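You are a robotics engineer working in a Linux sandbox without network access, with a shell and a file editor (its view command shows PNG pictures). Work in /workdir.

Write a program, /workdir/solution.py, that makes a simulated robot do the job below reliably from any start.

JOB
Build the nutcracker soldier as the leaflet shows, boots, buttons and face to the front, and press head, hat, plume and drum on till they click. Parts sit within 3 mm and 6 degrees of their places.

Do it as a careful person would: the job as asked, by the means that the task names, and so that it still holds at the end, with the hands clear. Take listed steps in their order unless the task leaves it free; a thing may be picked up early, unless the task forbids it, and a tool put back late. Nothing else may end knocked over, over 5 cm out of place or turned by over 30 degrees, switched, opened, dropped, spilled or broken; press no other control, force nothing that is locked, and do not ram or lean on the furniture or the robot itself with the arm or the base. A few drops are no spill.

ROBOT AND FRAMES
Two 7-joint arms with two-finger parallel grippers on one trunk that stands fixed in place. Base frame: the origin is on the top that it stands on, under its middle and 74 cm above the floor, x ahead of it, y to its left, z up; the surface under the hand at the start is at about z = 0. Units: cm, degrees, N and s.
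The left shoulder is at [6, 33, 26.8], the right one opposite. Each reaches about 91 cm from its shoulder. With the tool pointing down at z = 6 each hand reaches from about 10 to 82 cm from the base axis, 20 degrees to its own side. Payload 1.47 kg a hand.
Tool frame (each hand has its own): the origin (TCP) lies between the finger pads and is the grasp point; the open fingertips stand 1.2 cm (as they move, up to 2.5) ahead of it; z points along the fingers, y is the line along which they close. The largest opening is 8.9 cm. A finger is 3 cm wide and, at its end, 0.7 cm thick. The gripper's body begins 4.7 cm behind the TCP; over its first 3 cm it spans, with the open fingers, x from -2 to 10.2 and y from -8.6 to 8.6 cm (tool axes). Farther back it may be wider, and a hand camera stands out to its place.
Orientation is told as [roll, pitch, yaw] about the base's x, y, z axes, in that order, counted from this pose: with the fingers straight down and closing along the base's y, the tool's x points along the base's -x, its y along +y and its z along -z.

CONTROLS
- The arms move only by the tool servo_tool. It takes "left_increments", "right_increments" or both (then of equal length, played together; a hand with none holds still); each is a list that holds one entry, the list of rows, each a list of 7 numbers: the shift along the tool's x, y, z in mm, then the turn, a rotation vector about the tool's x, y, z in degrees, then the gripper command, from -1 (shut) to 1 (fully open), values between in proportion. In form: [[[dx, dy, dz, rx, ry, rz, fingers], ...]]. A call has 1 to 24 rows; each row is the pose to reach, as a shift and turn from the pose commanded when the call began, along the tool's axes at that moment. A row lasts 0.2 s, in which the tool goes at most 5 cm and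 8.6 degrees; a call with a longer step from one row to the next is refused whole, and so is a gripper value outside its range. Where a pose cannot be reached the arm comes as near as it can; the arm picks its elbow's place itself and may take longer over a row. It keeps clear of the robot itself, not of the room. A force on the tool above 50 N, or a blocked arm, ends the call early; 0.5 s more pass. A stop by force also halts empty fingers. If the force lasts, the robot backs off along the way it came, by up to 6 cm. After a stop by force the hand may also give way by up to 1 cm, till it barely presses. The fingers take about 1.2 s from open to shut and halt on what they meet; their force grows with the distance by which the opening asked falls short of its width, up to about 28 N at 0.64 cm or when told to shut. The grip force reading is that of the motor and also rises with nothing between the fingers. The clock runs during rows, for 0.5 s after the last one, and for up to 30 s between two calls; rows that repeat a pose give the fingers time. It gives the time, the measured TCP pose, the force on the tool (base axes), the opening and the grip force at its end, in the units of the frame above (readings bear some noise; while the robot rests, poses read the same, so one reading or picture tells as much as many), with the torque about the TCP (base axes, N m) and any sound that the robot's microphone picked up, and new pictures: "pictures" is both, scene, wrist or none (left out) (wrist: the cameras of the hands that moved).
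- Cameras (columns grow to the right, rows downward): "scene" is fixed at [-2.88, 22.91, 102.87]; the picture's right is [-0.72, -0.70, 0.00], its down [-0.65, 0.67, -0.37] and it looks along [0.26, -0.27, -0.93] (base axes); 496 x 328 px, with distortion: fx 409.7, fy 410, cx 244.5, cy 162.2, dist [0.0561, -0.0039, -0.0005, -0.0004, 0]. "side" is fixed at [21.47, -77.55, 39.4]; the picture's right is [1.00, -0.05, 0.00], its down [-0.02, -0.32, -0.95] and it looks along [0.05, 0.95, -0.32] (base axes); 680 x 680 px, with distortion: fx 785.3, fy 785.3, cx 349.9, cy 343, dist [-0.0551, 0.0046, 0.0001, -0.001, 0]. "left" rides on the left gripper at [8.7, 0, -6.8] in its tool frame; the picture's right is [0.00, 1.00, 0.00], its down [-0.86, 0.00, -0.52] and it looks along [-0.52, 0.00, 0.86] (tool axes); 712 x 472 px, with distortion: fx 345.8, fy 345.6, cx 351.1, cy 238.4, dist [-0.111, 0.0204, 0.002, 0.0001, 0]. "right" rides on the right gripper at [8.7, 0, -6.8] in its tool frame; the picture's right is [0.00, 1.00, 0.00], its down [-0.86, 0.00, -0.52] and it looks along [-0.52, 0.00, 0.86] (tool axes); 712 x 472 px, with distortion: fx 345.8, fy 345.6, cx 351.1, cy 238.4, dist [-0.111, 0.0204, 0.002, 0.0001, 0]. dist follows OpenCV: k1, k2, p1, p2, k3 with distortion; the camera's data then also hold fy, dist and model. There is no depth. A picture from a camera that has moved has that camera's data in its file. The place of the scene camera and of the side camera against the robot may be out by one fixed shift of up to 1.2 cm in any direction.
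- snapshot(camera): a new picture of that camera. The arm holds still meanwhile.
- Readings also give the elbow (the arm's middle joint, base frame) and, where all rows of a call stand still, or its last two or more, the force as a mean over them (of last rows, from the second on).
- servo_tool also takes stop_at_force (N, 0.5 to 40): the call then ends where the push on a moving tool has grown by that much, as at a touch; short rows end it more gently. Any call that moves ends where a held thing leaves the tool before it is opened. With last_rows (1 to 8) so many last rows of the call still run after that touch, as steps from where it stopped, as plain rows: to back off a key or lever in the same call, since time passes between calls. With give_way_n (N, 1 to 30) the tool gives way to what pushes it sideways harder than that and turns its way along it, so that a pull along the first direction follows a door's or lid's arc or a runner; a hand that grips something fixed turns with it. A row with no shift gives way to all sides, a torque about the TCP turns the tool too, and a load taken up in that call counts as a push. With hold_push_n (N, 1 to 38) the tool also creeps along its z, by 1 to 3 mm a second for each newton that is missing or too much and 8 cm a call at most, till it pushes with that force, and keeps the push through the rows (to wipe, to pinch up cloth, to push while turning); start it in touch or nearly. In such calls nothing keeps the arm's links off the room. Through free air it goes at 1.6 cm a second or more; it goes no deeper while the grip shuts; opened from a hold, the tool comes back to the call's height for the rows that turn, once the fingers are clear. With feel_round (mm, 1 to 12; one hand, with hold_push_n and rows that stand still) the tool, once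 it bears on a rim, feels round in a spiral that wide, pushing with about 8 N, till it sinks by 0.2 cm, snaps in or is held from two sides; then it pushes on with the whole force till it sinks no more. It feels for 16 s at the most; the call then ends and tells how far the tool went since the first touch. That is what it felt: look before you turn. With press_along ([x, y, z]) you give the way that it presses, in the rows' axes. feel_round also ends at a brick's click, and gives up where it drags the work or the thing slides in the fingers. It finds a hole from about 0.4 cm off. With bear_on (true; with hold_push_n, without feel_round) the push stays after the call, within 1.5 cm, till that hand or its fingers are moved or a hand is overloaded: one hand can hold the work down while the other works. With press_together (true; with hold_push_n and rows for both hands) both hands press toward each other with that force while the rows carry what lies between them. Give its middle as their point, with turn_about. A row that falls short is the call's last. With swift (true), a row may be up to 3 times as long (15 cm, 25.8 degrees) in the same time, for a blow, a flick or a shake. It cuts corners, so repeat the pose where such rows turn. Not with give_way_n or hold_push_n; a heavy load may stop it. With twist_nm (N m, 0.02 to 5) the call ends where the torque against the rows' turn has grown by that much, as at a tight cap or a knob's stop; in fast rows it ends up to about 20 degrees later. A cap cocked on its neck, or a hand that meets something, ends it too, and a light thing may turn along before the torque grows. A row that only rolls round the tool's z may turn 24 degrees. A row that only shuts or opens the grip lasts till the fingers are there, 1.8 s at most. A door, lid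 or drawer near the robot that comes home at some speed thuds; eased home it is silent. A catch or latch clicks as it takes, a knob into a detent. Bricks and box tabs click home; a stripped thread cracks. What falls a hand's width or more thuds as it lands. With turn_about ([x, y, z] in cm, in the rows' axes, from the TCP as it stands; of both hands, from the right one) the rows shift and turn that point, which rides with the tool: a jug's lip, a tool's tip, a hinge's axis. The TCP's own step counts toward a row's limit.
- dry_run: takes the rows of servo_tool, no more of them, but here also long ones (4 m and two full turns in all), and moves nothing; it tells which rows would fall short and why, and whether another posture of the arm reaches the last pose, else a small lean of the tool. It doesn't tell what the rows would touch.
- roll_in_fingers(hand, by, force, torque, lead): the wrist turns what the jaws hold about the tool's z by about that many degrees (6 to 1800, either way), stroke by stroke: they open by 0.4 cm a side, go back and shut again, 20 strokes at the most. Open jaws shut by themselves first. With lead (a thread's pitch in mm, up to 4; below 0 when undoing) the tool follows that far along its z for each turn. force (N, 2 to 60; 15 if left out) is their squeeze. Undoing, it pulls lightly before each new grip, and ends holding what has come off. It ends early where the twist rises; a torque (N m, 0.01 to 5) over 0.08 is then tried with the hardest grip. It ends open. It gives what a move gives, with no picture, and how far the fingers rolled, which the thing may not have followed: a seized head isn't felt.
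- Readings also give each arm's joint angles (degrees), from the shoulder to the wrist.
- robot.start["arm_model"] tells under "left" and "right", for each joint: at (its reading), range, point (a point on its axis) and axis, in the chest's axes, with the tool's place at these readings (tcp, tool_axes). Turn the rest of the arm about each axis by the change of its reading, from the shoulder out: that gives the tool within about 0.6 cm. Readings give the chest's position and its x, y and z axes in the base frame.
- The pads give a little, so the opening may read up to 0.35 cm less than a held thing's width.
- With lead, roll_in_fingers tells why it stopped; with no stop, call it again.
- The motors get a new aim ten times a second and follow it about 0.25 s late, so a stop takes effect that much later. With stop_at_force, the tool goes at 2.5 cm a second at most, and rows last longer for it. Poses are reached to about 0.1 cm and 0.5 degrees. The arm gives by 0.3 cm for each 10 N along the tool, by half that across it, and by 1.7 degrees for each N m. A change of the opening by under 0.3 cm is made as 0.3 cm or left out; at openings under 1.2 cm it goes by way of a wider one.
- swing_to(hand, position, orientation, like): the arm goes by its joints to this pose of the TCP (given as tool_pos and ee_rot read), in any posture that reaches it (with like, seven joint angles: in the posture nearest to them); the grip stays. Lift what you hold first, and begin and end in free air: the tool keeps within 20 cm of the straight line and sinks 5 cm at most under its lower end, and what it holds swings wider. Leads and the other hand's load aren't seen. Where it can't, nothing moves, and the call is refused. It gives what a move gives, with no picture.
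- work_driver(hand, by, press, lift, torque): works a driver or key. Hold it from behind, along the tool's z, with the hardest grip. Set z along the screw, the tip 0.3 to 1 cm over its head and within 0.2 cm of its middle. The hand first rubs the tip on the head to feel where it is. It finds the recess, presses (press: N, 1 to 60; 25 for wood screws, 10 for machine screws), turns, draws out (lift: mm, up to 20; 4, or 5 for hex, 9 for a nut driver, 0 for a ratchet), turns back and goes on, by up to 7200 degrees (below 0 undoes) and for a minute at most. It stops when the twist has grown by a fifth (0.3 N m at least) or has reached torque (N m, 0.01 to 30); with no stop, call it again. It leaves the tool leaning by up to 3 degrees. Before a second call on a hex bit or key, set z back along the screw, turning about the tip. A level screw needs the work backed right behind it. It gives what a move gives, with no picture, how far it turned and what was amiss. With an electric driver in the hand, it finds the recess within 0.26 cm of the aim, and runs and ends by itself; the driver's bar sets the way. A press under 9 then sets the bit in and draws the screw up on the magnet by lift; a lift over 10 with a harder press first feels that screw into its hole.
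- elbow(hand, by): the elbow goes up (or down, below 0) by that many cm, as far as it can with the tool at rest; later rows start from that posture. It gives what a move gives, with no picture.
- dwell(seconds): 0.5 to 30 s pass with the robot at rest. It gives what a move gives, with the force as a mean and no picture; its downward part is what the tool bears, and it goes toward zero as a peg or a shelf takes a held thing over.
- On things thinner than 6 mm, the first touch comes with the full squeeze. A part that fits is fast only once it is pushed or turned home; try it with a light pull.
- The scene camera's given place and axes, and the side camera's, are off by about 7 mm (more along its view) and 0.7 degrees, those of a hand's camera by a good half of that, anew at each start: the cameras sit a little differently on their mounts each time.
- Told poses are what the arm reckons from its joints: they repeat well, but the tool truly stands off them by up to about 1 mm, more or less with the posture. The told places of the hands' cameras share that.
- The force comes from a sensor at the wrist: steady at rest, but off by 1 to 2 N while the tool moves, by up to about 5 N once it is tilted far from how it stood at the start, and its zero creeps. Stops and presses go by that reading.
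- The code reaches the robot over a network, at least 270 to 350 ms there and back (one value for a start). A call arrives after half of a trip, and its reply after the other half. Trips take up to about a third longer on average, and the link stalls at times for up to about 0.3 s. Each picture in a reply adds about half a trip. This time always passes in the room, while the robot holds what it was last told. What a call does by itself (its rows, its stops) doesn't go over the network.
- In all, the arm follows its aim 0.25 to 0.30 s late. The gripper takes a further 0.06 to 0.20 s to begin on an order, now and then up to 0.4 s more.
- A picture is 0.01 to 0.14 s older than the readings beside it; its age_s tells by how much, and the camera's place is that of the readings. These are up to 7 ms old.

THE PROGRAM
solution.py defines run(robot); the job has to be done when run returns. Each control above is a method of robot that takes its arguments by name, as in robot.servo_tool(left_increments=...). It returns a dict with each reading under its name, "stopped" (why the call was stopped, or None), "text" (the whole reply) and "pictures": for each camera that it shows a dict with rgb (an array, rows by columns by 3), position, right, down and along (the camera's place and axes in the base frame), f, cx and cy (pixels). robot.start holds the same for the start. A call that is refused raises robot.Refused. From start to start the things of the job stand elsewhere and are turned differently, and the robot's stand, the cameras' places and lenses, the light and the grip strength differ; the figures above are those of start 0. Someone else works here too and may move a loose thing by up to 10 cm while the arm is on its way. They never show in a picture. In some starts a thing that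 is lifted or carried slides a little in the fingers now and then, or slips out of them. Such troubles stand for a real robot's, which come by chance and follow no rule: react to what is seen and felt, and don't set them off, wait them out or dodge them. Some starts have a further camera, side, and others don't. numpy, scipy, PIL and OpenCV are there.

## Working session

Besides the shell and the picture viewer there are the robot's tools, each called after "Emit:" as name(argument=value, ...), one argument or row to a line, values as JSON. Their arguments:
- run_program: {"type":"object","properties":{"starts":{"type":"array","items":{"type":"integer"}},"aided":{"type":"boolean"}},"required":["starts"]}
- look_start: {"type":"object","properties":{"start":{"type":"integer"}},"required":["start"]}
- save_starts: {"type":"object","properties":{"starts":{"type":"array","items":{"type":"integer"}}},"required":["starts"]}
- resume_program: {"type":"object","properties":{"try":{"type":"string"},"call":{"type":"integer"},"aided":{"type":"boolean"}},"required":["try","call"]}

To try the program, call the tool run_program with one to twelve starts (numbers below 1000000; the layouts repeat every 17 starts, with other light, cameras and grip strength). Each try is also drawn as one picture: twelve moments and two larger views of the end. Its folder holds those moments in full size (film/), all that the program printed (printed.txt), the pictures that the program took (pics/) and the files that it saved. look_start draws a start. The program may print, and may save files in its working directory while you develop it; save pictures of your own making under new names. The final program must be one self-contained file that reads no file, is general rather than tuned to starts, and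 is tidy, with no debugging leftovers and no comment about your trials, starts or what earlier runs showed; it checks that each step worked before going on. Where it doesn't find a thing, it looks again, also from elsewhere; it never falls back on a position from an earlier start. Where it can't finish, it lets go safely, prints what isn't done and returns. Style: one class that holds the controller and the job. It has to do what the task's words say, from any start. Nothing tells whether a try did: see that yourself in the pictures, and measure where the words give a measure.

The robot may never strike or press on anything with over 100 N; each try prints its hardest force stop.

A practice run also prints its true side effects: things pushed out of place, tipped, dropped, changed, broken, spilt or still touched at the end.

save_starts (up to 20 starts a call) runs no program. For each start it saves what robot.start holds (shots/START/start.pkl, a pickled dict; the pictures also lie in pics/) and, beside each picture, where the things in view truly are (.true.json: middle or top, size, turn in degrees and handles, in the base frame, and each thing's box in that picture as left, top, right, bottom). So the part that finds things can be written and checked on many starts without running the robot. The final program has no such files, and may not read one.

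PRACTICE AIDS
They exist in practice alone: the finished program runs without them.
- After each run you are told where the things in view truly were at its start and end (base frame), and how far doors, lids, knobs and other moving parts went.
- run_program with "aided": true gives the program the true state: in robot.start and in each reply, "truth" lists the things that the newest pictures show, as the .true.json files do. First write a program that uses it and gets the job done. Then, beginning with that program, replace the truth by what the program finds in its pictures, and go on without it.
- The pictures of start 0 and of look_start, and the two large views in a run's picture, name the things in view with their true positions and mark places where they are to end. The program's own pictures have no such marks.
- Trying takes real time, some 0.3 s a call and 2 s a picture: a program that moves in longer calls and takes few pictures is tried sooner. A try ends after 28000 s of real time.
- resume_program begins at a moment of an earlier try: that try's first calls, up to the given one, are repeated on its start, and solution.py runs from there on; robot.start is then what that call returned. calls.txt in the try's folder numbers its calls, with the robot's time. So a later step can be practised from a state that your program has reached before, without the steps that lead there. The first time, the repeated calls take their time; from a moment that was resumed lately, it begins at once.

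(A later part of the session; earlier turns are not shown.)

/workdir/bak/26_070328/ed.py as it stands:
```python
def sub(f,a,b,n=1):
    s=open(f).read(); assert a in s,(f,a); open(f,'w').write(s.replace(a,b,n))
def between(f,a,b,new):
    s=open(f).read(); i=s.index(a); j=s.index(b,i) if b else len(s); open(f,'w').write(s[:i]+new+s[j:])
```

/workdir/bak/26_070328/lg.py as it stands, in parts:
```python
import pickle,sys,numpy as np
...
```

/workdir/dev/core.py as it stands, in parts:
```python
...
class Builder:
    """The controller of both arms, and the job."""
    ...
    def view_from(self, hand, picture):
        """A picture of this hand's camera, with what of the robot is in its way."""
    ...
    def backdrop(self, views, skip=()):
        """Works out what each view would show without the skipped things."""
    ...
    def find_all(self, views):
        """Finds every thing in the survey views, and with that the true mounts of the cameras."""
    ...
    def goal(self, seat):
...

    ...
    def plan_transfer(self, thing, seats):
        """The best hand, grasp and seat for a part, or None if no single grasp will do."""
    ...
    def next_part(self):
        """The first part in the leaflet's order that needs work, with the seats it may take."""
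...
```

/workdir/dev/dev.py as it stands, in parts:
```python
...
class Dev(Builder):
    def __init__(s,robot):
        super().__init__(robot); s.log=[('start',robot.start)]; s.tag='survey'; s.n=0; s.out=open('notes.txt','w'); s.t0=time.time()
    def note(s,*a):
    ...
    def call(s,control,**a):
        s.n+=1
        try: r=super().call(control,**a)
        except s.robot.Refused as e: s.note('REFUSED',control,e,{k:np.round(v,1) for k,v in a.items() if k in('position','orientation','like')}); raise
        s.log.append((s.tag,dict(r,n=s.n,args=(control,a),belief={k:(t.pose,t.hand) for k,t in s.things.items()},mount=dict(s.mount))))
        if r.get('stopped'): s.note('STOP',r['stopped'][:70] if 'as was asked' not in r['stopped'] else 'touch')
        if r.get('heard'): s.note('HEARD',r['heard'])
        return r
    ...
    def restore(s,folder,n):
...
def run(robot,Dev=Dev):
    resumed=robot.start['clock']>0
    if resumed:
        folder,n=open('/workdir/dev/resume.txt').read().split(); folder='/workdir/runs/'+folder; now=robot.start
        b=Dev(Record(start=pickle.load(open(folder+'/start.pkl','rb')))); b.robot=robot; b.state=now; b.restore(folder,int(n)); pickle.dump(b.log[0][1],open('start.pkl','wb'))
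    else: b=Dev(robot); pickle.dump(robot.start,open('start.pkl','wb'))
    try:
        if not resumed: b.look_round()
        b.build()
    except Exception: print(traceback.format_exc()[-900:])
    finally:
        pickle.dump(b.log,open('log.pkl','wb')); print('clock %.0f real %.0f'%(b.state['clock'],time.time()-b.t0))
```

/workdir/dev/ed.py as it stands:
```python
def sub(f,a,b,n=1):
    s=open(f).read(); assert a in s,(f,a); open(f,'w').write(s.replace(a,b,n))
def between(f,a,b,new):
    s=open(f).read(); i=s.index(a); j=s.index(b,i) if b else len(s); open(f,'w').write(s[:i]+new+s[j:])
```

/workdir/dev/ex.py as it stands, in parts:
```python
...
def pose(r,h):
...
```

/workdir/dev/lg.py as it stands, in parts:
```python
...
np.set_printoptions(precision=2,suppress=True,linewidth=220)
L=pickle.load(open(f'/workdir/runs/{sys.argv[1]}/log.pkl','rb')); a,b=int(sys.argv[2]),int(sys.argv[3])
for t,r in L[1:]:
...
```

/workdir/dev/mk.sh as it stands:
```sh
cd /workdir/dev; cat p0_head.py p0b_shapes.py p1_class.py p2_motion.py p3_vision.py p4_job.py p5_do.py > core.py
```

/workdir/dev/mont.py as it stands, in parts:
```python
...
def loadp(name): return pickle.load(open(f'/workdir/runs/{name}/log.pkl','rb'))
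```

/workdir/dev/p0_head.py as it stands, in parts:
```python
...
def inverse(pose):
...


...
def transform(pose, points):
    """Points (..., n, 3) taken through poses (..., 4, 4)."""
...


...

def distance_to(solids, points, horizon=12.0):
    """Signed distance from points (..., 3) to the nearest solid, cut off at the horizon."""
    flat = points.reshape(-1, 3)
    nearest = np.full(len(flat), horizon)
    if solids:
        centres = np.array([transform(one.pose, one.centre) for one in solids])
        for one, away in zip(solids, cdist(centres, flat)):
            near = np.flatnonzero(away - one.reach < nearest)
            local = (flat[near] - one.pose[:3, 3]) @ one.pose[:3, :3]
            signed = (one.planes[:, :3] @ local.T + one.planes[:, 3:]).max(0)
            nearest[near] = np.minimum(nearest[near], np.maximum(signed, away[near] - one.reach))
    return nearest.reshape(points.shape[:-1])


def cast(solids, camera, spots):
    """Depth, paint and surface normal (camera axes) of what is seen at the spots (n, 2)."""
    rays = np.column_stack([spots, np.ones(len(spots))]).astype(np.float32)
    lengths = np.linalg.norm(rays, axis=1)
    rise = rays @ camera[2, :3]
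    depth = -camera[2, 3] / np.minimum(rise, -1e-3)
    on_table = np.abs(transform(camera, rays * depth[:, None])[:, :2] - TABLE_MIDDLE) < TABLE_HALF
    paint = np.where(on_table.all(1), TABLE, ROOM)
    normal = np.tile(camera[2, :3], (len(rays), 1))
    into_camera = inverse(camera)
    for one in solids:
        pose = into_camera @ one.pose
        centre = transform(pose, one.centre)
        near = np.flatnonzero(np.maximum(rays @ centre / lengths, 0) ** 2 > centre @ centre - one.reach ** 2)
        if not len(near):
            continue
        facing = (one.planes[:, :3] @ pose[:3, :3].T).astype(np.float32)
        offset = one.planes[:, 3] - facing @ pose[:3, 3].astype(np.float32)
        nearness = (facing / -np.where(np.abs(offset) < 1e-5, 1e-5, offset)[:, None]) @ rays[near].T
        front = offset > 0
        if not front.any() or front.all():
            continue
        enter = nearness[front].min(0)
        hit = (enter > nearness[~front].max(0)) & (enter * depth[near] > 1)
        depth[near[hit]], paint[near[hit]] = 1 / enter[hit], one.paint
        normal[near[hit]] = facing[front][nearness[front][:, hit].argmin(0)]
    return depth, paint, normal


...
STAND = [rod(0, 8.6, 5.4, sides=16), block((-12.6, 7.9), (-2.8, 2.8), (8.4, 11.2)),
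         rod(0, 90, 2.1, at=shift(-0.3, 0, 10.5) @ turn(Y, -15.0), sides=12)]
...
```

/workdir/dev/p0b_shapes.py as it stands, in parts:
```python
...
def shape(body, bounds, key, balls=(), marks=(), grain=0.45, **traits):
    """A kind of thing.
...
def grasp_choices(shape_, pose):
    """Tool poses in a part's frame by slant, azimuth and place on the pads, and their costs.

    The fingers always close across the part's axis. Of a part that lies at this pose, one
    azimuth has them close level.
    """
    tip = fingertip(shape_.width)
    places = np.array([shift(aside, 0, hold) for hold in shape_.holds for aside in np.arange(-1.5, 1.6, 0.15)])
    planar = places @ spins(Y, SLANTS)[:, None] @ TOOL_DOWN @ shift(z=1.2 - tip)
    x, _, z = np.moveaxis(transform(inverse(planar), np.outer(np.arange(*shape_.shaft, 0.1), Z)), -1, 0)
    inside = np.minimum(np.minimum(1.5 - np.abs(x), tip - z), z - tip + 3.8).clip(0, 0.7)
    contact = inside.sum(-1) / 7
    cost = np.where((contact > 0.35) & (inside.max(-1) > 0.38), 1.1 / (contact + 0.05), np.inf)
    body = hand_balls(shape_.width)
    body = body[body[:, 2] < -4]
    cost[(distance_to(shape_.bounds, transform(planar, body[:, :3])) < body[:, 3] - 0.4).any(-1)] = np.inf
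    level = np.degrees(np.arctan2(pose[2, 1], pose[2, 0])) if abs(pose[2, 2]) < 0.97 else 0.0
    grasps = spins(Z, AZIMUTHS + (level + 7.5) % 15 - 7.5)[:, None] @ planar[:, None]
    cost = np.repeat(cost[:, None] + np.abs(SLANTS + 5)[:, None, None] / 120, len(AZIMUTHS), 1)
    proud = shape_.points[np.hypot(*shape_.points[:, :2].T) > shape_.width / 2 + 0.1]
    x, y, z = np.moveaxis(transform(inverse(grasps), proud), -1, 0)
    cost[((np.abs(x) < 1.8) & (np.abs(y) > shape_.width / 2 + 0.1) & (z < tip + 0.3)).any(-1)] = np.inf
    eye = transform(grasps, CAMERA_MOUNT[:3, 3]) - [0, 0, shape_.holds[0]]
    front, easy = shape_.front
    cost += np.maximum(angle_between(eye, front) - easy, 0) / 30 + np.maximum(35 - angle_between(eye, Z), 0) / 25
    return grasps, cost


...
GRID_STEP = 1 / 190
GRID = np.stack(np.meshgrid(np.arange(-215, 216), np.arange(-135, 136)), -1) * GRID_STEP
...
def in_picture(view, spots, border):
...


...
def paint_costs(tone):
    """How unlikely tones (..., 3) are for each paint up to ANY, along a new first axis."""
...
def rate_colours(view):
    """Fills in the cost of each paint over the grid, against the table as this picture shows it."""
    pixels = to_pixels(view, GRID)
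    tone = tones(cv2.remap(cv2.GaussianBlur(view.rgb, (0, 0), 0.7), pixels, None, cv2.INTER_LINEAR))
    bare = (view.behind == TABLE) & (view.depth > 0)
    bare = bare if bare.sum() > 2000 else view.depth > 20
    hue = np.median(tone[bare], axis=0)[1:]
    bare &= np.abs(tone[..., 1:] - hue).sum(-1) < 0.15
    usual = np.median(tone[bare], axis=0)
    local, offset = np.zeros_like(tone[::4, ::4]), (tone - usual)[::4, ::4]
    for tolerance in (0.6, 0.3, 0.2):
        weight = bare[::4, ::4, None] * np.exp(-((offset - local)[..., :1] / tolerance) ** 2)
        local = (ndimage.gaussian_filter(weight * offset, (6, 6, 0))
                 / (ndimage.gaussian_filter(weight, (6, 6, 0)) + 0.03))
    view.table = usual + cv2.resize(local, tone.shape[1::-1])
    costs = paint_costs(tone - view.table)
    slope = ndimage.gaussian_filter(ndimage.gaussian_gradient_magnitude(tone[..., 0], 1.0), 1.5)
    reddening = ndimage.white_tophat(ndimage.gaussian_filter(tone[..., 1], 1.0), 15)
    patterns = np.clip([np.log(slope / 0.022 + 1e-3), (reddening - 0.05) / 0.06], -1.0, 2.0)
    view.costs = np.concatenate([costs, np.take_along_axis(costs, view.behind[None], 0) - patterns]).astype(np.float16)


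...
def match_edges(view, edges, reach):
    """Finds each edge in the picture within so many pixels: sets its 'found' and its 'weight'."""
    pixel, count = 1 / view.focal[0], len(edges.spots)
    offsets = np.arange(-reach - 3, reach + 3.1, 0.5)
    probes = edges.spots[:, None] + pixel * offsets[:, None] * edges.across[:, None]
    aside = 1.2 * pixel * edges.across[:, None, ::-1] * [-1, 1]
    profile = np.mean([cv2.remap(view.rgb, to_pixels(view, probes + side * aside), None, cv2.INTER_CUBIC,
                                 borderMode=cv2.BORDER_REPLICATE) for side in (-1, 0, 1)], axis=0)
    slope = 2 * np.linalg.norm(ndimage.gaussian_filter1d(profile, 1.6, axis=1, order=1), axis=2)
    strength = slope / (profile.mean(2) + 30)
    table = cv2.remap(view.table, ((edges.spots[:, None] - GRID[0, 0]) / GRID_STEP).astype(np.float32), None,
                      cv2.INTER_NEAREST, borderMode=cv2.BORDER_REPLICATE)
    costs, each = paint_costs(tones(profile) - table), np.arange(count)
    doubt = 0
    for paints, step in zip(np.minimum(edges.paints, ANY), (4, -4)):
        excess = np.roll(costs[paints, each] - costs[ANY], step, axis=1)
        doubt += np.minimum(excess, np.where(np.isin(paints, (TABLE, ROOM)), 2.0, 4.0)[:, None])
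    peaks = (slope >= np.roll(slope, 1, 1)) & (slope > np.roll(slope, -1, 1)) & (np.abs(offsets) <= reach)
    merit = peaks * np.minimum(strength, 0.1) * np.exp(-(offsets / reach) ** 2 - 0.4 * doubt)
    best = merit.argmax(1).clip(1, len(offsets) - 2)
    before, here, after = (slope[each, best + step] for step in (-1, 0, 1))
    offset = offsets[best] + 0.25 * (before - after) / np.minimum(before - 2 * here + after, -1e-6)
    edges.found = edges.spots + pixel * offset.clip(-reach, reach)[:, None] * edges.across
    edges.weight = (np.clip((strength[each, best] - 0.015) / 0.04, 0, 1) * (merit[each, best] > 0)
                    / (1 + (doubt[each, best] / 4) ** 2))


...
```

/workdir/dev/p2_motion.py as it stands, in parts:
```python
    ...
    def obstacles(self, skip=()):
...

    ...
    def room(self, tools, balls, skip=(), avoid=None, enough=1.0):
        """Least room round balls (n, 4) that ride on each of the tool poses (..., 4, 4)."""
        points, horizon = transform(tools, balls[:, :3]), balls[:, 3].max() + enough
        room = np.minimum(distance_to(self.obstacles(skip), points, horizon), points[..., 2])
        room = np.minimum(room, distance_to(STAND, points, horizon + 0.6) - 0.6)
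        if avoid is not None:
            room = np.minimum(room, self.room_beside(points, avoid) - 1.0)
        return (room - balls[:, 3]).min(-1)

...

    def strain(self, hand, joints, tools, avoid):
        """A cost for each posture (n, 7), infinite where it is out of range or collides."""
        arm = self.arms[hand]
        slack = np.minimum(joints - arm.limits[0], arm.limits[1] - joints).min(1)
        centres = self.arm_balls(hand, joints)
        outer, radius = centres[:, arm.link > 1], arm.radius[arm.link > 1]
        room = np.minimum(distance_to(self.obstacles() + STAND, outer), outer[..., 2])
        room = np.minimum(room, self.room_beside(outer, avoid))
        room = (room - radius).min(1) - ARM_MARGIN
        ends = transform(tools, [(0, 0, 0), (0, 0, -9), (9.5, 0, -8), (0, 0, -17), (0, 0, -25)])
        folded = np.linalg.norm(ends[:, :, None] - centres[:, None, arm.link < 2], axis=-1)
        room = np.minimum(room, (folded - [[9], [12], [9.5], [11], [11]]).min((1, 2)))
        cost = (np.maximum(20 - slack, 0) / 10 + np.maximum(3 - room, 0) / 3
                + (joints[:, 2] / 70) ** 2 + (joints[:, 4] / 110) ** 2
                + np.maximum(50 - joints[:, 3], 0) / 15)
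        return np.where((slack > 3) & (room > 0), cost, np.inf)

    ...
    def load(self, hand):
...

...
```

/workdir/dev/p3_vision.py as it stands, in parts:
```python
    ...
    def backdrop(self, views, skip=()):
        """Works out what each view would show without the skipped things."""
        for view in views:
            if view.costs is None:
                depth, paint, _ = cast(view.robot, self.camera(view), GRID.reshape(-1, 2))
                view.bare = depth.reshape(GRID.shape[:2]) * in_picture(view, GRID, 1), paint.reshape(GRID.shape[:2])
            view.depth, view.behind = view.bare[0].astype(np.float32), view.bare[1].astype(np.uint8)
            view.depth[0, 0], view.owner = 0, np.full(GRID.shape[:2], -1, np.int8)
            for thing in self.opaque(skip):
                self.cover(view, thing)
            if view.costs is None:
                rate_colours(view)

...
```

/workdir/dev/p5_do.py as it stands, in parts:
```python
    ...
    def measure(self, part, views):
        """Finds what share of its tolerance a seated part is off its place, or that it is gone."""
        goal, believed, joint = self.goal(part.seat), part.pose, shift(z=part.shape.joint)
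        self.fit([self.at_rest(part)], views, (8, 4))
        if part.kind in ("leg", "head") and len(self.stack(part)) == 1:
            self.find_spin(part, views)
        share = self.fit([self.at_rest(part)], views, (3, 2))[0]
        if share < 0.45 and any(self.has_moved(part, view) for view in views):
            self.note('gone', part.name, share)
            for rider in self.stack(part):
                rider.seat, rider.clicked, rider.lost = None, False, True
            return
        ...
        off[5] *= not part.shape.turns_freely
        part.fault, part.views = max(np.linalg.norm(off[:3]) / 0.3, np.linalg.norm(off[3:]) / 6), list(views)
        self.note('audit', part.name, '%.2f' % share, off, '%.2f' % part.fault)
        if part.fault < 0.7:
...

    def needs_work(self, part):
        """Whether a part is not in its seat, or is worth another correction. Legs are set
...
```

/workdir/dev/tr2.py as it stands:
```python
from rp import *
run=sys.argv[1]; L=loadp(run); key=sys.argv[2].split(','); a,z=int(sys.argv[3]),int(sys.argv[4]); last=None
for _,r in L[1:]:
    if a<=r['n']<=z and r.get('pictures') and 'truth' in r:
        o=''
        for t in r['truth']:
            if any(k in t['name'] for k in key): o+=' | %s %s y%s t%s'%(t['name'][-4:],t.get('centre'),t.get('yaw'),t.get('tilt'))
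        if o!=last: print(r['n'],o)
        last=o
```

```bash
cd /workdir/runs; ls -la 012_start0 | head -20; cat 012_start0/printed.txt | tail -5; cat 012_start11/printed.txt | tail -3; tail -3 012_start11/notes.txt; dmesg 2>/dev/null | tail -5; free -m; cat /sys/fs/cgroup/memory.max /sys/fs/cgroup/memory.events /sys/fs/cgroup/memory.peak 2>/dev/null; df -h /workdir | tail -1; du -sh /workdir/runs; nproc
```

```text
total 5124
drwxr-xr-x  4 agent agent    4096 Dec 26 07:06 .
drwxr-xr-x 39 agent agent    4096 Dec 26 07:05 ..
-rw-r--r--  1 agent agent     254 Jan  1  1970 calls.txt
-rw-r--r--  1 agent agent    4186 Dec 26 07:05 cp13.pkl
drwxr-xr-x  2 agent agent    4096 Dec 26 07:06 film
-rw-r--r--  1 agent agent 1311973 Jan  1  1970 film.png
-rw-r--r--  1 agent agent       0 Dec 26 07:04 notes.txt
drwxr-xr-x  2 agent agent    4096 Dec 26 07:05 pics
-rw-r--r--  1 agent agent       0 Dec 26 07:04 printed.txt
-rw-r--r--  1 agent agent      65 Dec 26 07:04 solution.py
-rw-r--r--  1 agent agent 3899124 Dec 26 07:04 start.pkl
114 300 one leg in [-0.18  0.02 -0.81 -0.1   0.08 -0.18] [0.2 0.8 0. ] 0.83
115 303 one leg in [ 0.06 -0.03 -0.08 -0.1   0.08 -0.18] [-0.4  0.8  2.6] 0.06
119 313 one leg audit one leg 0.99 [ 0.   -0.02  0.01  0.1   0.15  0.4 ] 0.08
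               total        used        free      shared  buff/cache   available
Mem:            3984         358        3228          13         624        3626
Swap:              0           0           0
/dev/vda        252G  4.2G   77G   6% /
2.7G	/workdir/runs
2
```

```bash
cd /workdir/dev; export OMP_NUM_THREADS=1 OPENBLAS_NUM_THREADS=1; cat tp.py | head -30; cat > mem.py <<'E'
import resource,tracemalloc
from rp import *
def rss(t): print(t,'rss peak %.0f MB'%(resource.getrusage(0).ru_maxrss/1e3),'traced peak %.0f'%(tracemalloc.get_traced_memory()[1]/1e6),'%.1f s'%time.process_time()); tracemalloc.reset_peak()
rss('import'); tracemalloc.start()
run=sys.argv[1]; b=Dev(Record(start=pickle.load(open(f'/workdir/runs/{run}/start.pkl','rb')))); b.restore('/workdir/runs/'+run,int(sys.argv[2])); b.state=dict(b.state)
for h in HANDS: b.state[h+'_joint angles']=PARKED
t,s=b.next_part(); rss('next_part')
for k in ('one leg','coat','one arm','head','hat','plume','staff','drum'):
    t=b.things[k]; s=STEPS[t.kind][0]
    p=b.plan_transfer(t,[s]); rss(k+' '+str(p and round(p.cost,2))); t.pose=b.goal(s); t.seat=s
E
python mem.py 012_start0 13
```

```text
from tv import *
from truth import truth
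def world(s):
    b=Builder(Record(start=pickle.load(open(f'/workdir/shots/{s}/start.pkl','rb'))))
    try:
        for k,p in pickle.load(open(f'lay{s}.pkl','rb')).items(): b.things[k].pose=p
        b.things['glass'].pose=shift(3.3,99.1)@shift(*b.things['tin'].pose[:3,3])
    except FileNotFoundError: return None
    return b
def desc(b,t,p):
    if not p: return 'NONE'
    g=p.grasp; s=np.degrees(np.arctan2(g[2,0],-g[2,2])); az=np.degrees(np.arctan2(-g[0,1],g[1,1]))
    return '%s s%d a%d c%.1f'%(p.hand[0],round(s),round(az),p.cost)
if __name__=='__main__':
  for s in sys.argv[1:]:
    b=world(s); out=[]; T0=time.time()
    for kind,seats in STEPS.items():
        seats=list(seats)
        while any(t.kind==kind and not t.seat for t in b.things.values()):
            t,mine=b.first_of([t for t in b.things.values() if t.kind==kind and not t.seat],seats)
            o=kind+('L' if t.pose[2,2]<.9 else '')
            for k in range(3):
                p=b.plan_step(t,mine); o+=' '+desc(b,t,p)
                if not p or any(p.seat is x for x in seats): break
                o+=' >%s'%(p.seat.base or 'table'); t.pose=b.goal(p.seat)
            if kind in('leg','arm','head') or not p or p.cost>4: out.append(o)
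            pass; seat=p.seat if p else seats[0]
            seats=[x for x in seats if x is not seat]; t.pose=b.goal(seat); t.seat=seat
    print(s,'%.0fs'%(time.time()-T0),'|'.join(out),flush=True)
import rss peak 93 MB traced peak 0 1.6 s
next_part rss peak 1571 MB traced peak 1505 20.4 s
one leg None rss peak 1571 MB traced peak 1505 22.0 s
coat 1.18 rss peak 1571 MB traced peak 613 23.0 s
one arm None rss peak 1571 MB traced peak 720 24.0 s
head 0.93 rss peak 1571 MB traced peak 513 24.9 s
hat 0.98 rss peak 1571 MB traced peak 944 26.6 s
plume 3.42 rss peak 1571 MB traced peak 1014 28.0 s
staff 1.07 rss peak 1571 MB traced peak 690 29.5 s
drum 1.84 rss peak 1571 MB traced peak 915 31.3 s
```

```bash
cd /workdir/dev; export OMP_NUM_THREADS=1 OPENBLAS_NUM_THREADS=1; cat > e2.py <<'E'
from ed import *
f='p0_head.py'
between(f,'def distance_to(','def cast(','''def in_chunks(function, items, size):
    """A function of many items, worked out a few at a time to save memory."""
    return np.concatenate([function(items[first:first + size]) for first in range(0, max(len(items), 1), size)])


def distance_to(solids, points, horizon=12.0):
    """Signed distance from points (..., 3) to the nearest solid, cut off at the horizon."""
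    centres = np.reshape([transform(one.pose, one.centre) for one in solids], (-1, 3))
    reaches = np.array([one.reach for one in solids])

    def measure(flat):
        nearest = np.full(len(flat), horizon)
        outside = np.maximum(flat.min(0, initial=1e9) - centres, centres - flat.max(0, initial=-1e9)).max(1)
        close = np.flatnonzero(outside < reaches + horizon)
        for k, away in zip(close, cdist(centres[close], flat) - reaches[close, None]):
            one, near = solids[k], np.flatnonzero(away < nearest)
            local = (flat[near] - one.pose[:3, 3]) @ one.pose[:3, :3]
            signed = (one.planes[:, :3] @ local.T + one.planes[:, 3:]).max(0)
            nearest[near] = np.minimum(nearest[near], np.maximum(signed, away[near]))
        return nearest

    return in_chunks(measure, points.reshape(-1, 3), 20000).reshape(points.shape[:-1])


''')
f='p2_motion.py'
between(f,'        points, horizon = transform(tools','    def strain(','''        obstacles, horizon = self.obstacles(skip), balls[:, 3].max() + enough

        def measure(some):
            points = transform(some, balls[:, :3])
            room = np.minimum(distance_to(obstacles, points, horizon), points[..., 2])
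            room = np.minimum(room, distance_to(STAND, points, horizon + 0.6) - 0.6)
            if avoid is not None:
                room = np.minimum(room, self.room_beside(points, avoid) - 1.0)
            return (room - balls[:, 3]).min(-1)

        return in_chunks(measure, tools.reshape(-1, 4, 4), 500).reshape(tools.shape[:-2])

    @staticmethod
    def room_beside(points, balls):
        flat = points.reshape(-1, 3)
        outside = np.maximum(flat.min(0, initial=1e9) - balls[:, :3], balls[:, :3] - flat.max(0, initial=-1e9))
        balls = balls[outside.max(1) < balls[:, 3] + 10]
        room = in_chunks(lambda some: (cdist(some, balls[:, :3]) - balls[:, 3]).min(1, initial=10.0), flat, 5000)
        return room.reshape(points.shape[:-1])

''')
f='p0b_shapes.py'
between(f,'    x, y, z = np.moveaxis(transform(inverse(grasps), proud)','    eye = transform(grasps','''    for some, their_cost in zip(grasps.reshape(-1, *grasps.shape[2:]), cost.reshape(-1, cost.shape[2])):
        x, y, z = np.moveaxis(transform(inverse(some), proud), -1, 0)
        their_cost[((np.abs(x) < 1.8) & (np.abs(y) > shape_.width / 2 + 0.1) & (z < tip + 0.3)).any(-1)] = np.inf
''')
sub(f,'''    inside = np.minimum(''','''    inside = np.minimum(''')
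E
python e2.py; sh mk.sh; python mem.py 012_start0 13; cat > mem2.py <<'E'
import resource,tracemalloc
from tv import *
def rss(t): print(t,'rss peak %.0f MB'%(resource.getrusage(0).ru_maxrss/1e3),'traced now/peak',np.array(tracemalloc.get_traced_memory())//1e6,'%.1f s'%time.process_time()); tracemalloc.reset_peak()
L=loadp('012_start13'); b=Builder(Record(start=L[0][1])); V=[]
for t,r in L[1:15]:
    for h,p in r.get('pictures',{}).items(): b.state=r; V.append(b.view_from(h,p))
del L
tracemalloc.start(); b.backdrop(V); rss('backdrop'); b.find_all(V); rss('find')
E
python mem2.py
```

```text
import rss peak 93 MB traced peak 0 1.6 s
next_part rss peak 123 MB traced peak 24 15.6 s
one leg None rss peak 123 MB traced peak 24 16.6 s
coat 1.18 rss peak 123 MB traced peak 16 17.6 s
one arm None rss peak 123 MB traced peak 24 18.3 s
head 0.93 rss peak 123 MB traced peak 18 19.2 s
hat 0.98 rss peak 123 MB traced peak 23 20.6 s
plume 3.42 rss peak 123 MB traced peak 25 21.9 s
staff 1.07 rss peak 123 MB traced peak 24 23.4 s
drum 1.84 rss peak 123 MB traced peak 23 24.6 s
backdrop rss peak 262 MB traced now/peak [57. 79.] 2.6 s
find rss peak 263 MB traced now/peak [58. 95.] 21.6 s
```

```bash
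cd /workdir/dev; cat > e3.py <<'E'
from ed import *
f='p3_vision.py'
sub(f,'''                view.bare = depth.reshape(GRID.shape[:2]) * in_picture(view, GRID, 1), paint.reshape(GRID.shape[:2])
            view.depth, view.behind = view.bare[0].astype(np.float32), view.bare[1].astype(np.uint8)
''','''                view.bare = (np.float32(depth.reshape(GRID.shape[:2]) * in_picture(view, GRID, 1)),
                             np.uint8(paint.reshape(GRID.shape[:2])))
            view.depth, view.behind = view.bare[0].copy(), view.bare[1].copy()
''')
f='p0b_shapes.py'
sub(f,'''    view.table = usual + cv2.resize(local, tone.shape[1::-1])
    costs = paint_costs(tone - view.table)
''','''    view.table = usual + local
    costs = paint_costs(tone - cv2.resize(view.table, tone.shape[1::-1]))
''')
sub(f,'''    table = cv2.remap(view.table, ((edges.spots[:, None] - GRID[0, 0]) / GRID_STEP).astype(np.float32), None,
                      cv2.INTER_NEAREST, borderMode=cv2.BORDER_REPLICATE)''','''    table = cv2.remap(view.table, np.float32((edges.spots[:, None] - GRID[0, 0]) / (4 * GRID_STEP) - 0.4), None,
                      cv2.INTER_LINEAR, borderMode=cv2.BORDER_REPLICATE)''')
f='p5_do.py'
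sub(f,'''        part.fault, part.views = max(np.linalg.norm(off[:3]) / 0.3, np.linalg.norm(off[3:]) / 6), list(views)
''','''        part.fault = max(np.linalg.norm(off[:3]) / 0.3, np.linalg.norm(off[3:]) / 6)
        part.views = list(views) if self.needs_work(part) else []
''')
f='dev.py'
sub(f,"s.log=[('start',robot.start)];","s.log=open('log.pkl','wb'); s.first=robot.start; pickle.dump(('start',{k:v for k,v in robot.start.items() if k!='pictures'}),s.log);")
sub(f,"s.log.append((s.tag,dict(r,n=s.n,args=(control,a),belief={k:(t.pose,t.hand) for k,t in s.things.items()},mount=dict(s.mount))))",
"pickle.dump((s.tag,dict(r,n=s.n,args=(control,a),belief={k:(t.pose,t.hand) for k,t in s.things.items()},mount=dict(s.mount))),s.log); s.log.flush()")
sub(f,"pickle.dump(b.log[0][1],open","pickle.dump(b.first,open")
sub(f,"pickle.dump(b.log,open('log.pkl','wb')); print('clock %.0f real %.0f'%(b.state['clock'],time.time()-b.t0))","import resource; print('real %.0f cpu %.0f mem %.0f'%(time.time()-b.t0,time.process_time(),resource.getrusage(0).ru_maxrss/1e3))")
E
python e3.py; sh mk.sh; grep -n "def loadp" -A8 mont.py; cd ../runs; for s in 1; do echo == $s; cut -c1-170 012_start$s/notes.txt | grep -v ' line \| in \[' | head -90; done
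```

```text
30:def loadp(name): return pickle.load(open(f'/workdir/runs/{name}/log.pkl','rb'))
== 1
19 85 one leg plan right plinth 0.4 [  -0.52   -0.3     5.27   46.59 -173.87   -0.  ]
24 101 one leg inspect 0.01 0.2 []
36 130 one leg audit one leg 0.96 [-0.01 -0.01  0.03  0.13 -0.02 -0.7 ] 0.12
40 145 other leg plan right None 10.5 [  0.49   2.09   2.17  53.43  42.33 -92.54]
42 178 other leg inspect 0.01 0.1 []
48 189 other leg REFUSED swing_to it found no way there; nothing moved {'position': array([15.3, 18.1, 34.2]), 'orientation': array([-15.8, -19.8,  52.9]), 'like': array(
53 205 other leg STOP touch
54 206 other leg STOP touch
56 210 other leg recover ['other leg']
62 228 other leg still lost []
69 249 other leg plan right rack 7.3 [  0.     1.83   4.33  80.14 -80.21  61.49]
71 258 other leg inspect 0.04 0.4 []
83 287 other leg recover ['other leg']
90 312 other leg still lost []
95 328 other leg plan left plinth 1.2 [  0.27   0.     7.33   0.   165.     0.  ]
99 339 other leg inspect 0.09 0.7 []
108 364 other leg STOP touch
114 381 other leg audit other leg 0.91 [ 0.01  0.03 -0.02 -0.25  0.08 -3.19] 0.53
118 397 other leg inspect 0.06 3.2 []
129 424 other leg audit other leg 0.94 [ 0.01 -0.02  0.03 -0.02  0.07 -0.97] 0.16
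134 443 coat plan right plinth 0.4 [   0.12    0.43    4.82  109.58 -142.8    -0.  ]
136 450 coat inspect 0.01 0.0 []
144 471 coat STOP touch
148 480 coat audit coat 0.97 [ 0.   -0.02  0.04 -0.22 -0.05  0.23] 0.17
152 499 one arm plan right coat 1.0 [  1.05   0.     5.37   0.   180.     0.  ]
154 505 one arm inspect 0.04 0.7 []
162 523 one arm slide 1.2 1.27 [ 0.02 -0.03  0.04 -0.1  -0.06  0.08] [ 0.2  0.  -0.5]
163 525 one arm slide 0.8 0.91 [ 0.11 -0.01 -0.03 -0.05  0.36  0.28] [ 0.   0.2 -0.3]
164 527 one arm slide 0.35 0.50 [ 0.08 -0.    0.06 -0.09  0.48 -1.35] [-0.1  0.  -0.6]
165 530 one arm slide -0.1 0.01 [ 0.11 -0.02  0.04 -0.09  0.43 -0.04] [-0.2  0.3  0.1]
171 546 one arm audit coat 0.96 [ 0.01 -0.    0.01 -0.28 -0.23  1.19] 0.21
171 546 one arm audit one arm 0.98 [-0.    0.01 -0.   -0.03  0.03 -0.02] 0.03
176 562 other arm plan right coat 1.6 [  0.87   0.     6.23   0.   165.     0.  ]
180 577 other arm inspect 0.01 0.1 []
192 604 other arm slide 1.2 1.46 [-0.12 -0.    0.05  0.18 -1.02 -1.73] [ 0.2 -0.6 -0.2]
193 606 other arm slide 0.8 1.09 [-0.19  0.02  0.07 -0.11 -1.87 -1.88] [ 0.  -0.6 -0.2]
194 608 other arm slide 0.35 0.72 [-0.2  -0.01  0.07  0.09 -1.72 -2.02] [ 0.3 -0.6 -0.3]
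200 622 other arm slide 1.2 1.17 [ 0.03 -0.01  0.03  0.02 -0.29 -0.45] [-0.1  0.1 -0.4]
201 624 other arm slide 0.8 0.86 [-0.05 -0.01  0.03 -0.   -0.88  0.47] [ 0.1 -0.2  0.2]
202 626 other arm slide 0.35 0.65 [-0.21 -0.05  0.06  0.15 -1.99  0.8 ] [ 0.  -0.5  0.9]
203 628 other arm slide -0.1 0.62 [-0.46 -0.01  0.09 -0.18 -3.39  1.31] [ 0.1 -1.4  3.4]
204 632 other arm put failed
207 641 other arm recover ['plinth']
214 662 other arm REFUSED swing_to it found no way there; nothing moved {'position': array([ 23. , -62. ,  61.8]), 'orientation': array([ -3.7,   3.4, 134.2]), 'like': ar
216 665 other arm REFUSED swing_to it found no way there; nothing moved {'position': array([ 23. , -62. ,  61.8]), 'orientation': array([ -3.7,   3.4, 134.2]), 'like': ar
225 690 other arm REFUSED swing_to it found no way there; nothing moved {'position': array([ 24., -14.,  36.]), 'orientation': array([-0.,  0., -0.]), 'like': array([  46
226 690 other arm REFUSED swing_to it found no way there; nothing moved {'position': array([ 40.8, -42. ,  47.2]), 'orientation': array([ -12.8,   17.6, -110.8]), 'like':
233 712 other arm still lost ['plinth']
235 719 other arm put failed
237 726 other arm HEARD thud
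238 729 other arm recover ['plinth']
245 750 other arm REFUSED swing_to it found no way there; nothing moved {'position': array([ 23. , -62. ,  61.8]), 'orientation': array([ -3.7,   3.4, 134.2]), 'like': ar
247 753 other arm REFUSED swing_to it found no way there; nothing moved {'position': array([ 23. , -62. ,  61.8]), 'orientation': array([ -3.7,   3.4, 134.2]), 'like': ar
256 780 other arm REFUSED swing_to it found no way there; nothing moved {'position': array([ 24., -14.,  36.]), 'orientation': array([-0.,  0., -0.]), 'like': array([  46
257 780 other arm REFUSED swing_to it found no way there; nothing moved {'position': array([ 40.7, -41.8,  47.2]), 'orientation': array([ -12.4,   17.3, -110.9]), 'like':
263 796 other arm HEARD thud
264 800 other arm still lost ['plinth']
269 816 other arm STOP touch
271 820 other arm recover ['plinth', 'other arm']
283 866 other arm still lost []
288 884 other arm plan right coat 1.2 [  0.87   0.     6.23   0.   165.     0.  ]
290 889 other arm inspect 0.01 0.3 []
297 908 other arm put failed
300 917 other arm gone coat 0.29699248120300753
300 917 other arm gone one leg 0.21487603305785125
300 917 other arm audit other leg 0.74 [ 0.   -0.02  0.06  0.63  0.08 10.99] 1.83
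300 917 other arm recover ['coat', 'one leg', 'one arm']
317 983 other arm REFUSED swing_to it found no way there; nothing moved {'position': array([ 23. , -62. ,  61.8]), 'orientation': array([ -3.7,   3.4, 134.6]), 'like': ar
319 986 other arm REFUSED swing_to it found no way there; nothing moved {'position': array([ 23. , -62. ,  61.8]), 'orientation': array([ -3.7,   3.4, 134.6]), 'like': ar
328 1012 other arm REFUSED swing_to it found no way there; nothing moved {'position': array([ 24., -14.,  36.]), 'orientation': array([-0.,  0., -0.]), 'like': array([  4
329 1012 other arm REFUSED swing_to it found no way there; nothing moved {'position': array([ 40.8, -42. ,  47. ]), 'orientation': array([ -12.6,   17.6, -110.8]), 'like'
336 1032 other arm still lost []
336 1032 other arm put failed
340 1043 other arm audit other leg 0.80 [ 0.02 -0.03  0.04  0.17  0.05  9.75] 1.62
346 1063 other arm STOP touch
348 1067 other arm recover ['other arm']
355 1093 other arm still lost []
360 1111 other arm plan right rack 3.9 [  0.27   0.     6.23   0.   165.     0.  ]
362 1118 other arm inspect 0.04 0.9 []
374 1149 other arm recover ['other arm']
382 1173 other arm still lost []
387 1189 other arm plan right rack 4.2 [  0.26   0.07   6.23 -21.55 163.69   2.84]
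389 1196 other arm inspect 0.01 0.3 []
402 1229 other arm recover ['other arm']
409 1255 other arm still lost []
414 1273 other arm plan right rack 4.0 [  0.26   0.07   6.23 -21.55 163.69   2.84]
416 1279 other arm inspect 0.02 0.1 []
422 1291 other arm REFUSED swing_to it found no way there; nothing moved {'position': array([32.1,  9.8, 36.4]), 'orientation': array([  0. , -15. , -57.8]), 'like': arra
423 1291 other arm REFUSED swing_to it found no way there; nothing moved {'position': array([33.6, 22. , 36.8]), 'orientation': array([   0.1,    4.4, -162.8]), 'like': a
424 1291 other arm REFUSED swing_to it found no way there; nothing moved {'position': array([34.2, 26.9, 36.6]), 'orientation': array([ -7.9,  -3.3, 144.9]), 'like': arra
```

```bash
cd /workdir/dev; export OMP_NUM_THREADS=1 OPENBLAS_NUM_THREADS=1; python - <<'E'
from ed import *
sub('mont.py',"def loadp(name): return pickle.load(open(f'/workdir/runs/{name}/log.pkl','rb'))","""def loadp(name):
    f=open(f'/workdir/runs/{name}/log.pkl','rb'); L=[]
    try:
        while 1: L.append(pickle.load(f))
    except (EOFError,pickle.UnpicklingError): pass
    return L[0] if isinstance(L[0],list) else L""")
sub('lg.py',"L=pickle.load(open(f'/workdir/runs/{sys.argv[1]}/log.pkl','rb'));","from mont import loadp\nL=loadp(sys.argv[1]);")
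E
grep -n "^1[89][0-9]\|^20[0-7]" ../runs/012_start1/notes.txt | cut -c1-170; python tr2.py 012_start1 arm,coat,plinth 180 240 | cut -c1-220; python lg.py 012_start1 200 207
```

```text
57:180 577 other arm inspect 0.01 0.1 []
58:187 594 other arm line True True [ 3.06 -0.17  1.28 -0.04  0.37 -0.82] [-0.03  0.01  0.09 -0.02  0.18  0.23]
59:188 596 other arm line True True [ 2.05  0.18  0.03  0.07 -0.29  1.93] [ 0.   -0.01  0.03  0.1   0.07  0.03]
60:189 598 other arm line True True [1.98 0.16 0.15 0.07 0.45 1.18] [-0.01  0.    0.07  0.04  0.36 -0.02]
61:190 600 other arm line False True [ 1.95 -0.21  0.03 -0.32 -0.37 -1.28] [-0.    0.01 -0.01 -0.05 -0.01 -0.01]
62:192 604 other arm slide 1.2 1.46 [-0.12 -0.    0.05  0.18 -1.02 -1.73] [ 0.2 -0.6 -0.2]
63:193 606 other arm slide 0.8 1.09 [-0.19  0.02  0.07 -0.11 -1.87 -1.88] [ 0.  -0.6 -0.2]
64:194 608 other arm slide 0.35 0.72 [-0.2  -0.01  0.07  0.09 -1.72 -2.02] [ 0.3 -0.6 -0.3]
65:195 611 other arm line True True [ 2.03  0.39  0.24 -0.    0.3   3.39] [ 0.    0.02  0.07 -0.02  0.25  0.  ]
66:196 613 other arm line True True [ 1.94 -0.15  0.19  0.3   0.11 -1.1 ] [-0.01 -0.02  0.05  0.29  0.28  0.16]
67:197 615 other arm line True True [ 2.37  0.17  0.14 -0.22 -1.14 -2.94] [ 0.37 -0.01  0.01 -0.24 -0.98 -4.02]
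68:198 617 other arm line True True [ 1.08 -0.21  0.14 -0.34  6.68  2.45] [-0.55 -0.05 -0.   -0.46  5.75 -0.24]
69:200 622 other arm slide 1.2 1.17 [ 0.03 -0.01  0.03  0.02 -0.29 -0.45] [-0.1  0.1 -0.4]
70:201 624 other arm slide 0.8 0.86 [-0.05 -0.01  0.03 -0.   -0.88  0.47] [ 0.1 -0.2  0.2]
71:202 626 other arm slide 0.35 0.65 [-0.21 -0.05  0.06  0.15 -1.99  0.8 ] [ 0.  -0.5  0.9]
72:203 628 other arm slide -0.1 0.62 [-0.46 -0.01  0.09 -0.18 -3.39  1.31] [ 0.1 -1.4  3.4]
73:204 632 other arm line False False [ 2.53 -0.3   0.25  0.39 -5.68 -3.49] [-0.  0. -0. -0. -0.  0.]
74:204 632 other arm put failed
75:207 641 other arm recover ['plinth']
180  | inth [38.8, -1.9, 1.6] y-80.0 t0 | coat [39.6, -1.8, 12.7] y-79.0 t0 |  arm [39.0, 0.8, 11.6] y101.0 t0 |  arm [29.1, 38.7, 3.7] y48.0 t0
187  | inth [38.8, -1.9, 1.6] y-80.0 t0 | coat [39.6, -1.8, 12.7] y-79.0 t0 |  arm [39.0, 0.8, 11.6] y101.0 t0 |  arm [40.7, -7.5, 12.8] y-78.0 t0
188  | inth [38.8, -1.9, 1.6] y-80.0 t0 | coat [39.6, -1.8, 12.7] y-79.0 t0 |  arm [39.0, 0.8, 11.6] y101.0 t0 |  arm [40.6, -6.4, 11.6] y-77.0 t1
189  | inth [38.8, -1.9, 1.6] y-80.0 t0 | coat [39.6, -1.8, 12.7] y-79.0 t0 |  arm [39.0, 0.8, 11.6] y101.0 t0 |  arm [40.5, -6.4, 11.7] y-79.0 t0
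190  | inth [38.8, -1.9, 1.6] y-80.0 t0 | coat [39.6, -1.8, 12.7] y-79.0 t0 |  arm [39.0, 0.8, 11.6] y101.0 t0 |  arm [40.3, -6.3, 11.7] y-80.0 t1
191  | inth [38.8, -1.9, 1.6] y-80.0 t0 | coat [39.6, -1.8, 12.7] y-79.0 t0 |  arm [39.0, 0.8, 11.6] y101.0 t0 |  arm [40.4, -6.4, 11.8] y-79.0 t0
192  | inth [38.8, -1.9, 1.6] y-80.0 t0 | coat [39.5, -1.6, 12.7] y-79.0 t1 |  arm [39.0, 1.0, 11.6] y101.0 t1 |  arm [40.3, -5.6, 11.8] y-79.0 t0
193  | inth [38.8, -1.9, 1.6] y-80.0 t0 | coat [39.6, -1.5, 12.7] y-79.0 t2 |  arm [39.0, 1.1, 11.6] y101.0 t2 |  arm [40.3, -5.2, 11.8] y-79.0 t0
194  | inth [38.8, -1.9, 1.6] y-80.0 t0 | coat [39.5, -1.5, 12.7] y-79.0 t2 |  arm [39.0, 1.1, 11.6] y102.0 t2 |  arm [40.2, -4.8, 11.7] y-79.0 t0
195  | inth [38.8, -1.9, 1.6] y-80.0 t0 | coat [39.6, -1.8, 12.7] y-79.0 t0 |  arm [39.0, 0.8, 11.6] y102.0 t1 |  arm [40.5, -6.4, 11.8] y-79.0 t0
196  | inth [38.8, -1.9, 1.6] y-80.0 t0 | coat [39.6, -1.8, 12.7] y-79.0 t0 |  arm [39.0, 0.8, 11.6] y102.0 t1 |  arm [40.1, -6.3, 11.8] y-82.0 t0
197  | inth [38.8, -1.9, 1.6] y-80.0 t0 | coat [39.6, -1.8, 12.7] y-79.0 t0 |  arm [39.0, 0.8, 11.6] y102.0 t1 |  arm [40.3, -6.4, 11.8] y-81.0 t0
198  | inth [38.8, -1.9, 1.6] y-80.0 t0 | coat [39.6, -1.8, 12.7] y-79.0 t0 |  arm [39.0, 0.8, 11.6] y102.0 t1 |  arm [40.1, -6.1, 11.8] y-78.0 t1
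199  | inth [38.8, -1.9, 1.6] y-80.0 t0 | coat [39.6, -1.8, 12.7] y-79.0 t0 |  arm [39.0, 0.8, 11.6] y102.0 t1 |  arm [40.3, -6.6, 11.8] y-81.0 t6
200  | inth [38.8, -1.9, 1.6] y-80.0 t0 | coat [39.5, -1.8, 12.7] y-80.0 t0 |  arm [39.0, 0.8, 11.6] y101.0 t1 |  arm [40.2, -5.8, 11.8] y-81.0 t6
201  | inth [38.8, -1.9, 1.6] y-80.0 t0 | coat [39.5, -1.7, 12.7] y-80.0 t1 |  arm [39.0, 0.9, 11.6] y101.0 t1 |  arm [40.2, -5.3, 11.8] y-81.0 t6
202  | inth [38.8, -1.9, 1.6] y-80.0 t0 | coat [39.5, -1.4, 12.7] y-80.0 t2 |  arm [38.9, 1.2, 11.6] y101.0 t2 |  arm [40.1, -4.9, 11.8] y-81.0 t6
203  | inth [38.8, -1.9, 1.6] y-80.0 t0 | coat [39.5, -1.1, 12.8] y-80.0 t3 |  arm [38.9, 1.5, 11.5] y101.0 t4 |  arm [40.1, -4.5, 11.9] y-81.0 t6
204  | inth [38.9, -2.7, 1.6] y-80.0 t0 | coat [39.8, -3.1, 12.8] y-80.0 t0 |  arm [39.3, -0.5, 11.7] y100.0 t1 |  arm [40.4, -6.6, 11.8] y-81.0 t6
206  | inth [39.1, -4.0, 1.6] y-82.0 t0 | coat [23.1, 1.5, 21.7] y-13.0 t21 |  arm [21.0, 2.0, 19.8] y168.0 t23 |  arm [26.3, 0.8, 21.8] y-13.0 t16
207  | inth [39.1, -4.0, 1.6] y-82.0 t0 | coat [26.1, -11.6, 21.7] y38.0 t21 |  arm [24.3, -13.0, 19.7] y-142.0 t23 |  arm [28.7, -9.7, 21.8] y37.0 t16
208  | inth [39.1, -4.0, 1.6] y-82.0 t0 | coat [28.3, -2.0, 15.6] y1.0 t1 |  arm [25.6, -2.1, 14.4] y-179.0 t4 |  arm [31.4, -2.0, 14.5] y1.0 t4
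211  | inth [39.1, -4.0, 1.6] y-82.0 t0 | coat [45.7, -13.5, 19.7] y122.0 t2 |  arm [47.2, -15.8, 18.6] y-58.0 t4 |  arm [44.0, -10.8, 18.7] y121.0 t4
212  | inth [39.1, -4.0, 1.6] y-82.0 t0 | coat [45.4, 9.8, 19.7] y-118.0 t4 |  arm [46.7, 12.2, 18.5] y62.0 t5 |  arm [43.8, 7.1, 18.7] y-120.0 t4
220  | inth [39.1, -4.0, 1.6] y-82.0 t0 | coat [26.7, -65.6, 61.7] y138.0 t13 |  arm [29.0, -67.4, 61.2] y-42.0 t8 |  arm [24.8, -63.5, 60.0] y134.0 t19
221  | inth [39.1, -4.0, 1.6] y-82.0 t0 | coat [26.7, -65.6, 61.7] y139.0 t13 |  arm [29.1, -67.3, 61.2] y-41.0 t8 |  arm [24.8, -63.5, 60.0] y134.0 t19
222  | inth [39.1, -4.0, 1.6] y-82.0 t0 | coat [26.7, -65.6, 61.7] y139.0 t14 |  arm [29.1, -67.3, 61.1] y-40.0 t7 |  arm [24.8, -63.5, 60.0] y134.0 t19
230  | inth [39.1, -4.0, 1.6] y-82.0 t0 | coat [18.8, -14.0, 35.6] y6.0 t14 |  arm [16.0, -14.5, 34.8] y-173.0 t4 |  arm [21.7, -14.1, 34.0] y1.0 t15
231  | inth [39.1, -4.0, 1.6] y-82.0 t0 | coat [28.0, -18.8, 35.5] y-84.0 t14 |  arm [27.5, -16.0, 34.7] y98.0 t3 |  arm [28.0, -21.8, 34.0] y-89.0 t15
232  | inth [39.1, -4.0, 1.6] y-82.0 t0 | coat [37.2, -21.9, 35.5] y-174.0 t14 |  arm [40.0, -21.4, 34.7] y8.0 t3 |  arm [34.2, -21.9, 34.0] y-180.0 t15
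233  | inth [39.1, -4.0, 1.6] y-82.0 t0 | coat [28.0, -37.2, 35.6] y96.0 t14 |  arm [28.6, -40.0, 34.8] y-82.0 t3 |  arm [28.0, -34.2, 34.0] y91.0 t15
235  | inth [39.1, -4.0, 1.6] y-82.0 t0 | coat [40.0, -4.1, 14.0] y-71.0 t5 |  arm [38.8, -1.6, 12.9] y111.0 t7 |  arm [40.9, -7.4, 13.0] y-77.0 t0
237  | inth [39.1, -4.0, 1.6] y-82.0 t0 | coat [22.9, 1.2, 21.5] y-7.0 t25 |  arm [8.8, 2.9, 0.7] y139.0 t90 |  arm [26.2, 0.5, 21.7] y-11.0 t16
238  | inth [39.1, -4.0, 1.6] y-82.0 t0 | coat [26.2, -12.1, 21.6] y43.0 t25 |  arm [8.8, 2.9, 0.7] y139.0 t90 |  arm [28.9, -10.0, 21.8] y39.0 t17
239  | inth [39.1, -4.0, 1.6] y-82.0 t0 | coat [28.1, -2.1, 15.5] y5.0 t11 |  arm [8.8, 2.9, 0.7] y139.0 t90 |  arm [31.4, -2.1, 14.6] y1.0 t3
200 622 servo r 7 [40.44, -7.15, 14.45] [0.5, -20.8, -81.1] F [0.3, 0.4, -1.0] o 1.68 27.6 P  
201 624 servo r 4 [40.39, -6.71, 14.44] [0.6, -20.8, -81.1] F [0.5, 0.1, -0.4] o 1.68 27.7 P  
202 626 servo r 4 [40.25, -6.25, 14.49] [0.6, -20.7, -81.1] F [0.4, -0.2, 0.3] o 1.68 28.4 P  
203 628 servo r 4 [40.26, -5.84, 14.54] [0.6, -20.6, -81.1] F [0.5, -1.1, 2.8] o 1.68 27.2 P  
204 632 servo r 8 [40.57, -7.92, 14.48] [0.6, -20.7, -81.1] F [0.1, 1.2, -0.2] o 1.68 27.9 P  
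205 634 servo r 5 [40.9, -9.38, 17.47] [0.6, -20.9, -81.1] F [0.4, 0.2, -1.5] o 1.68 28.0   
206 638 servo r 17 [27.17, 0.61, 24.65] [0.1, -31.5, -13.0] F [0.5, -1.5, -2.8] o 1.68 27.7 P  
207 641 servo r 9 [29.37, -9.13, 24.64] [0.2, -31.5, 36.9] F [0.2, -3.0, -2.9] o 1.68 27.7 P  
```

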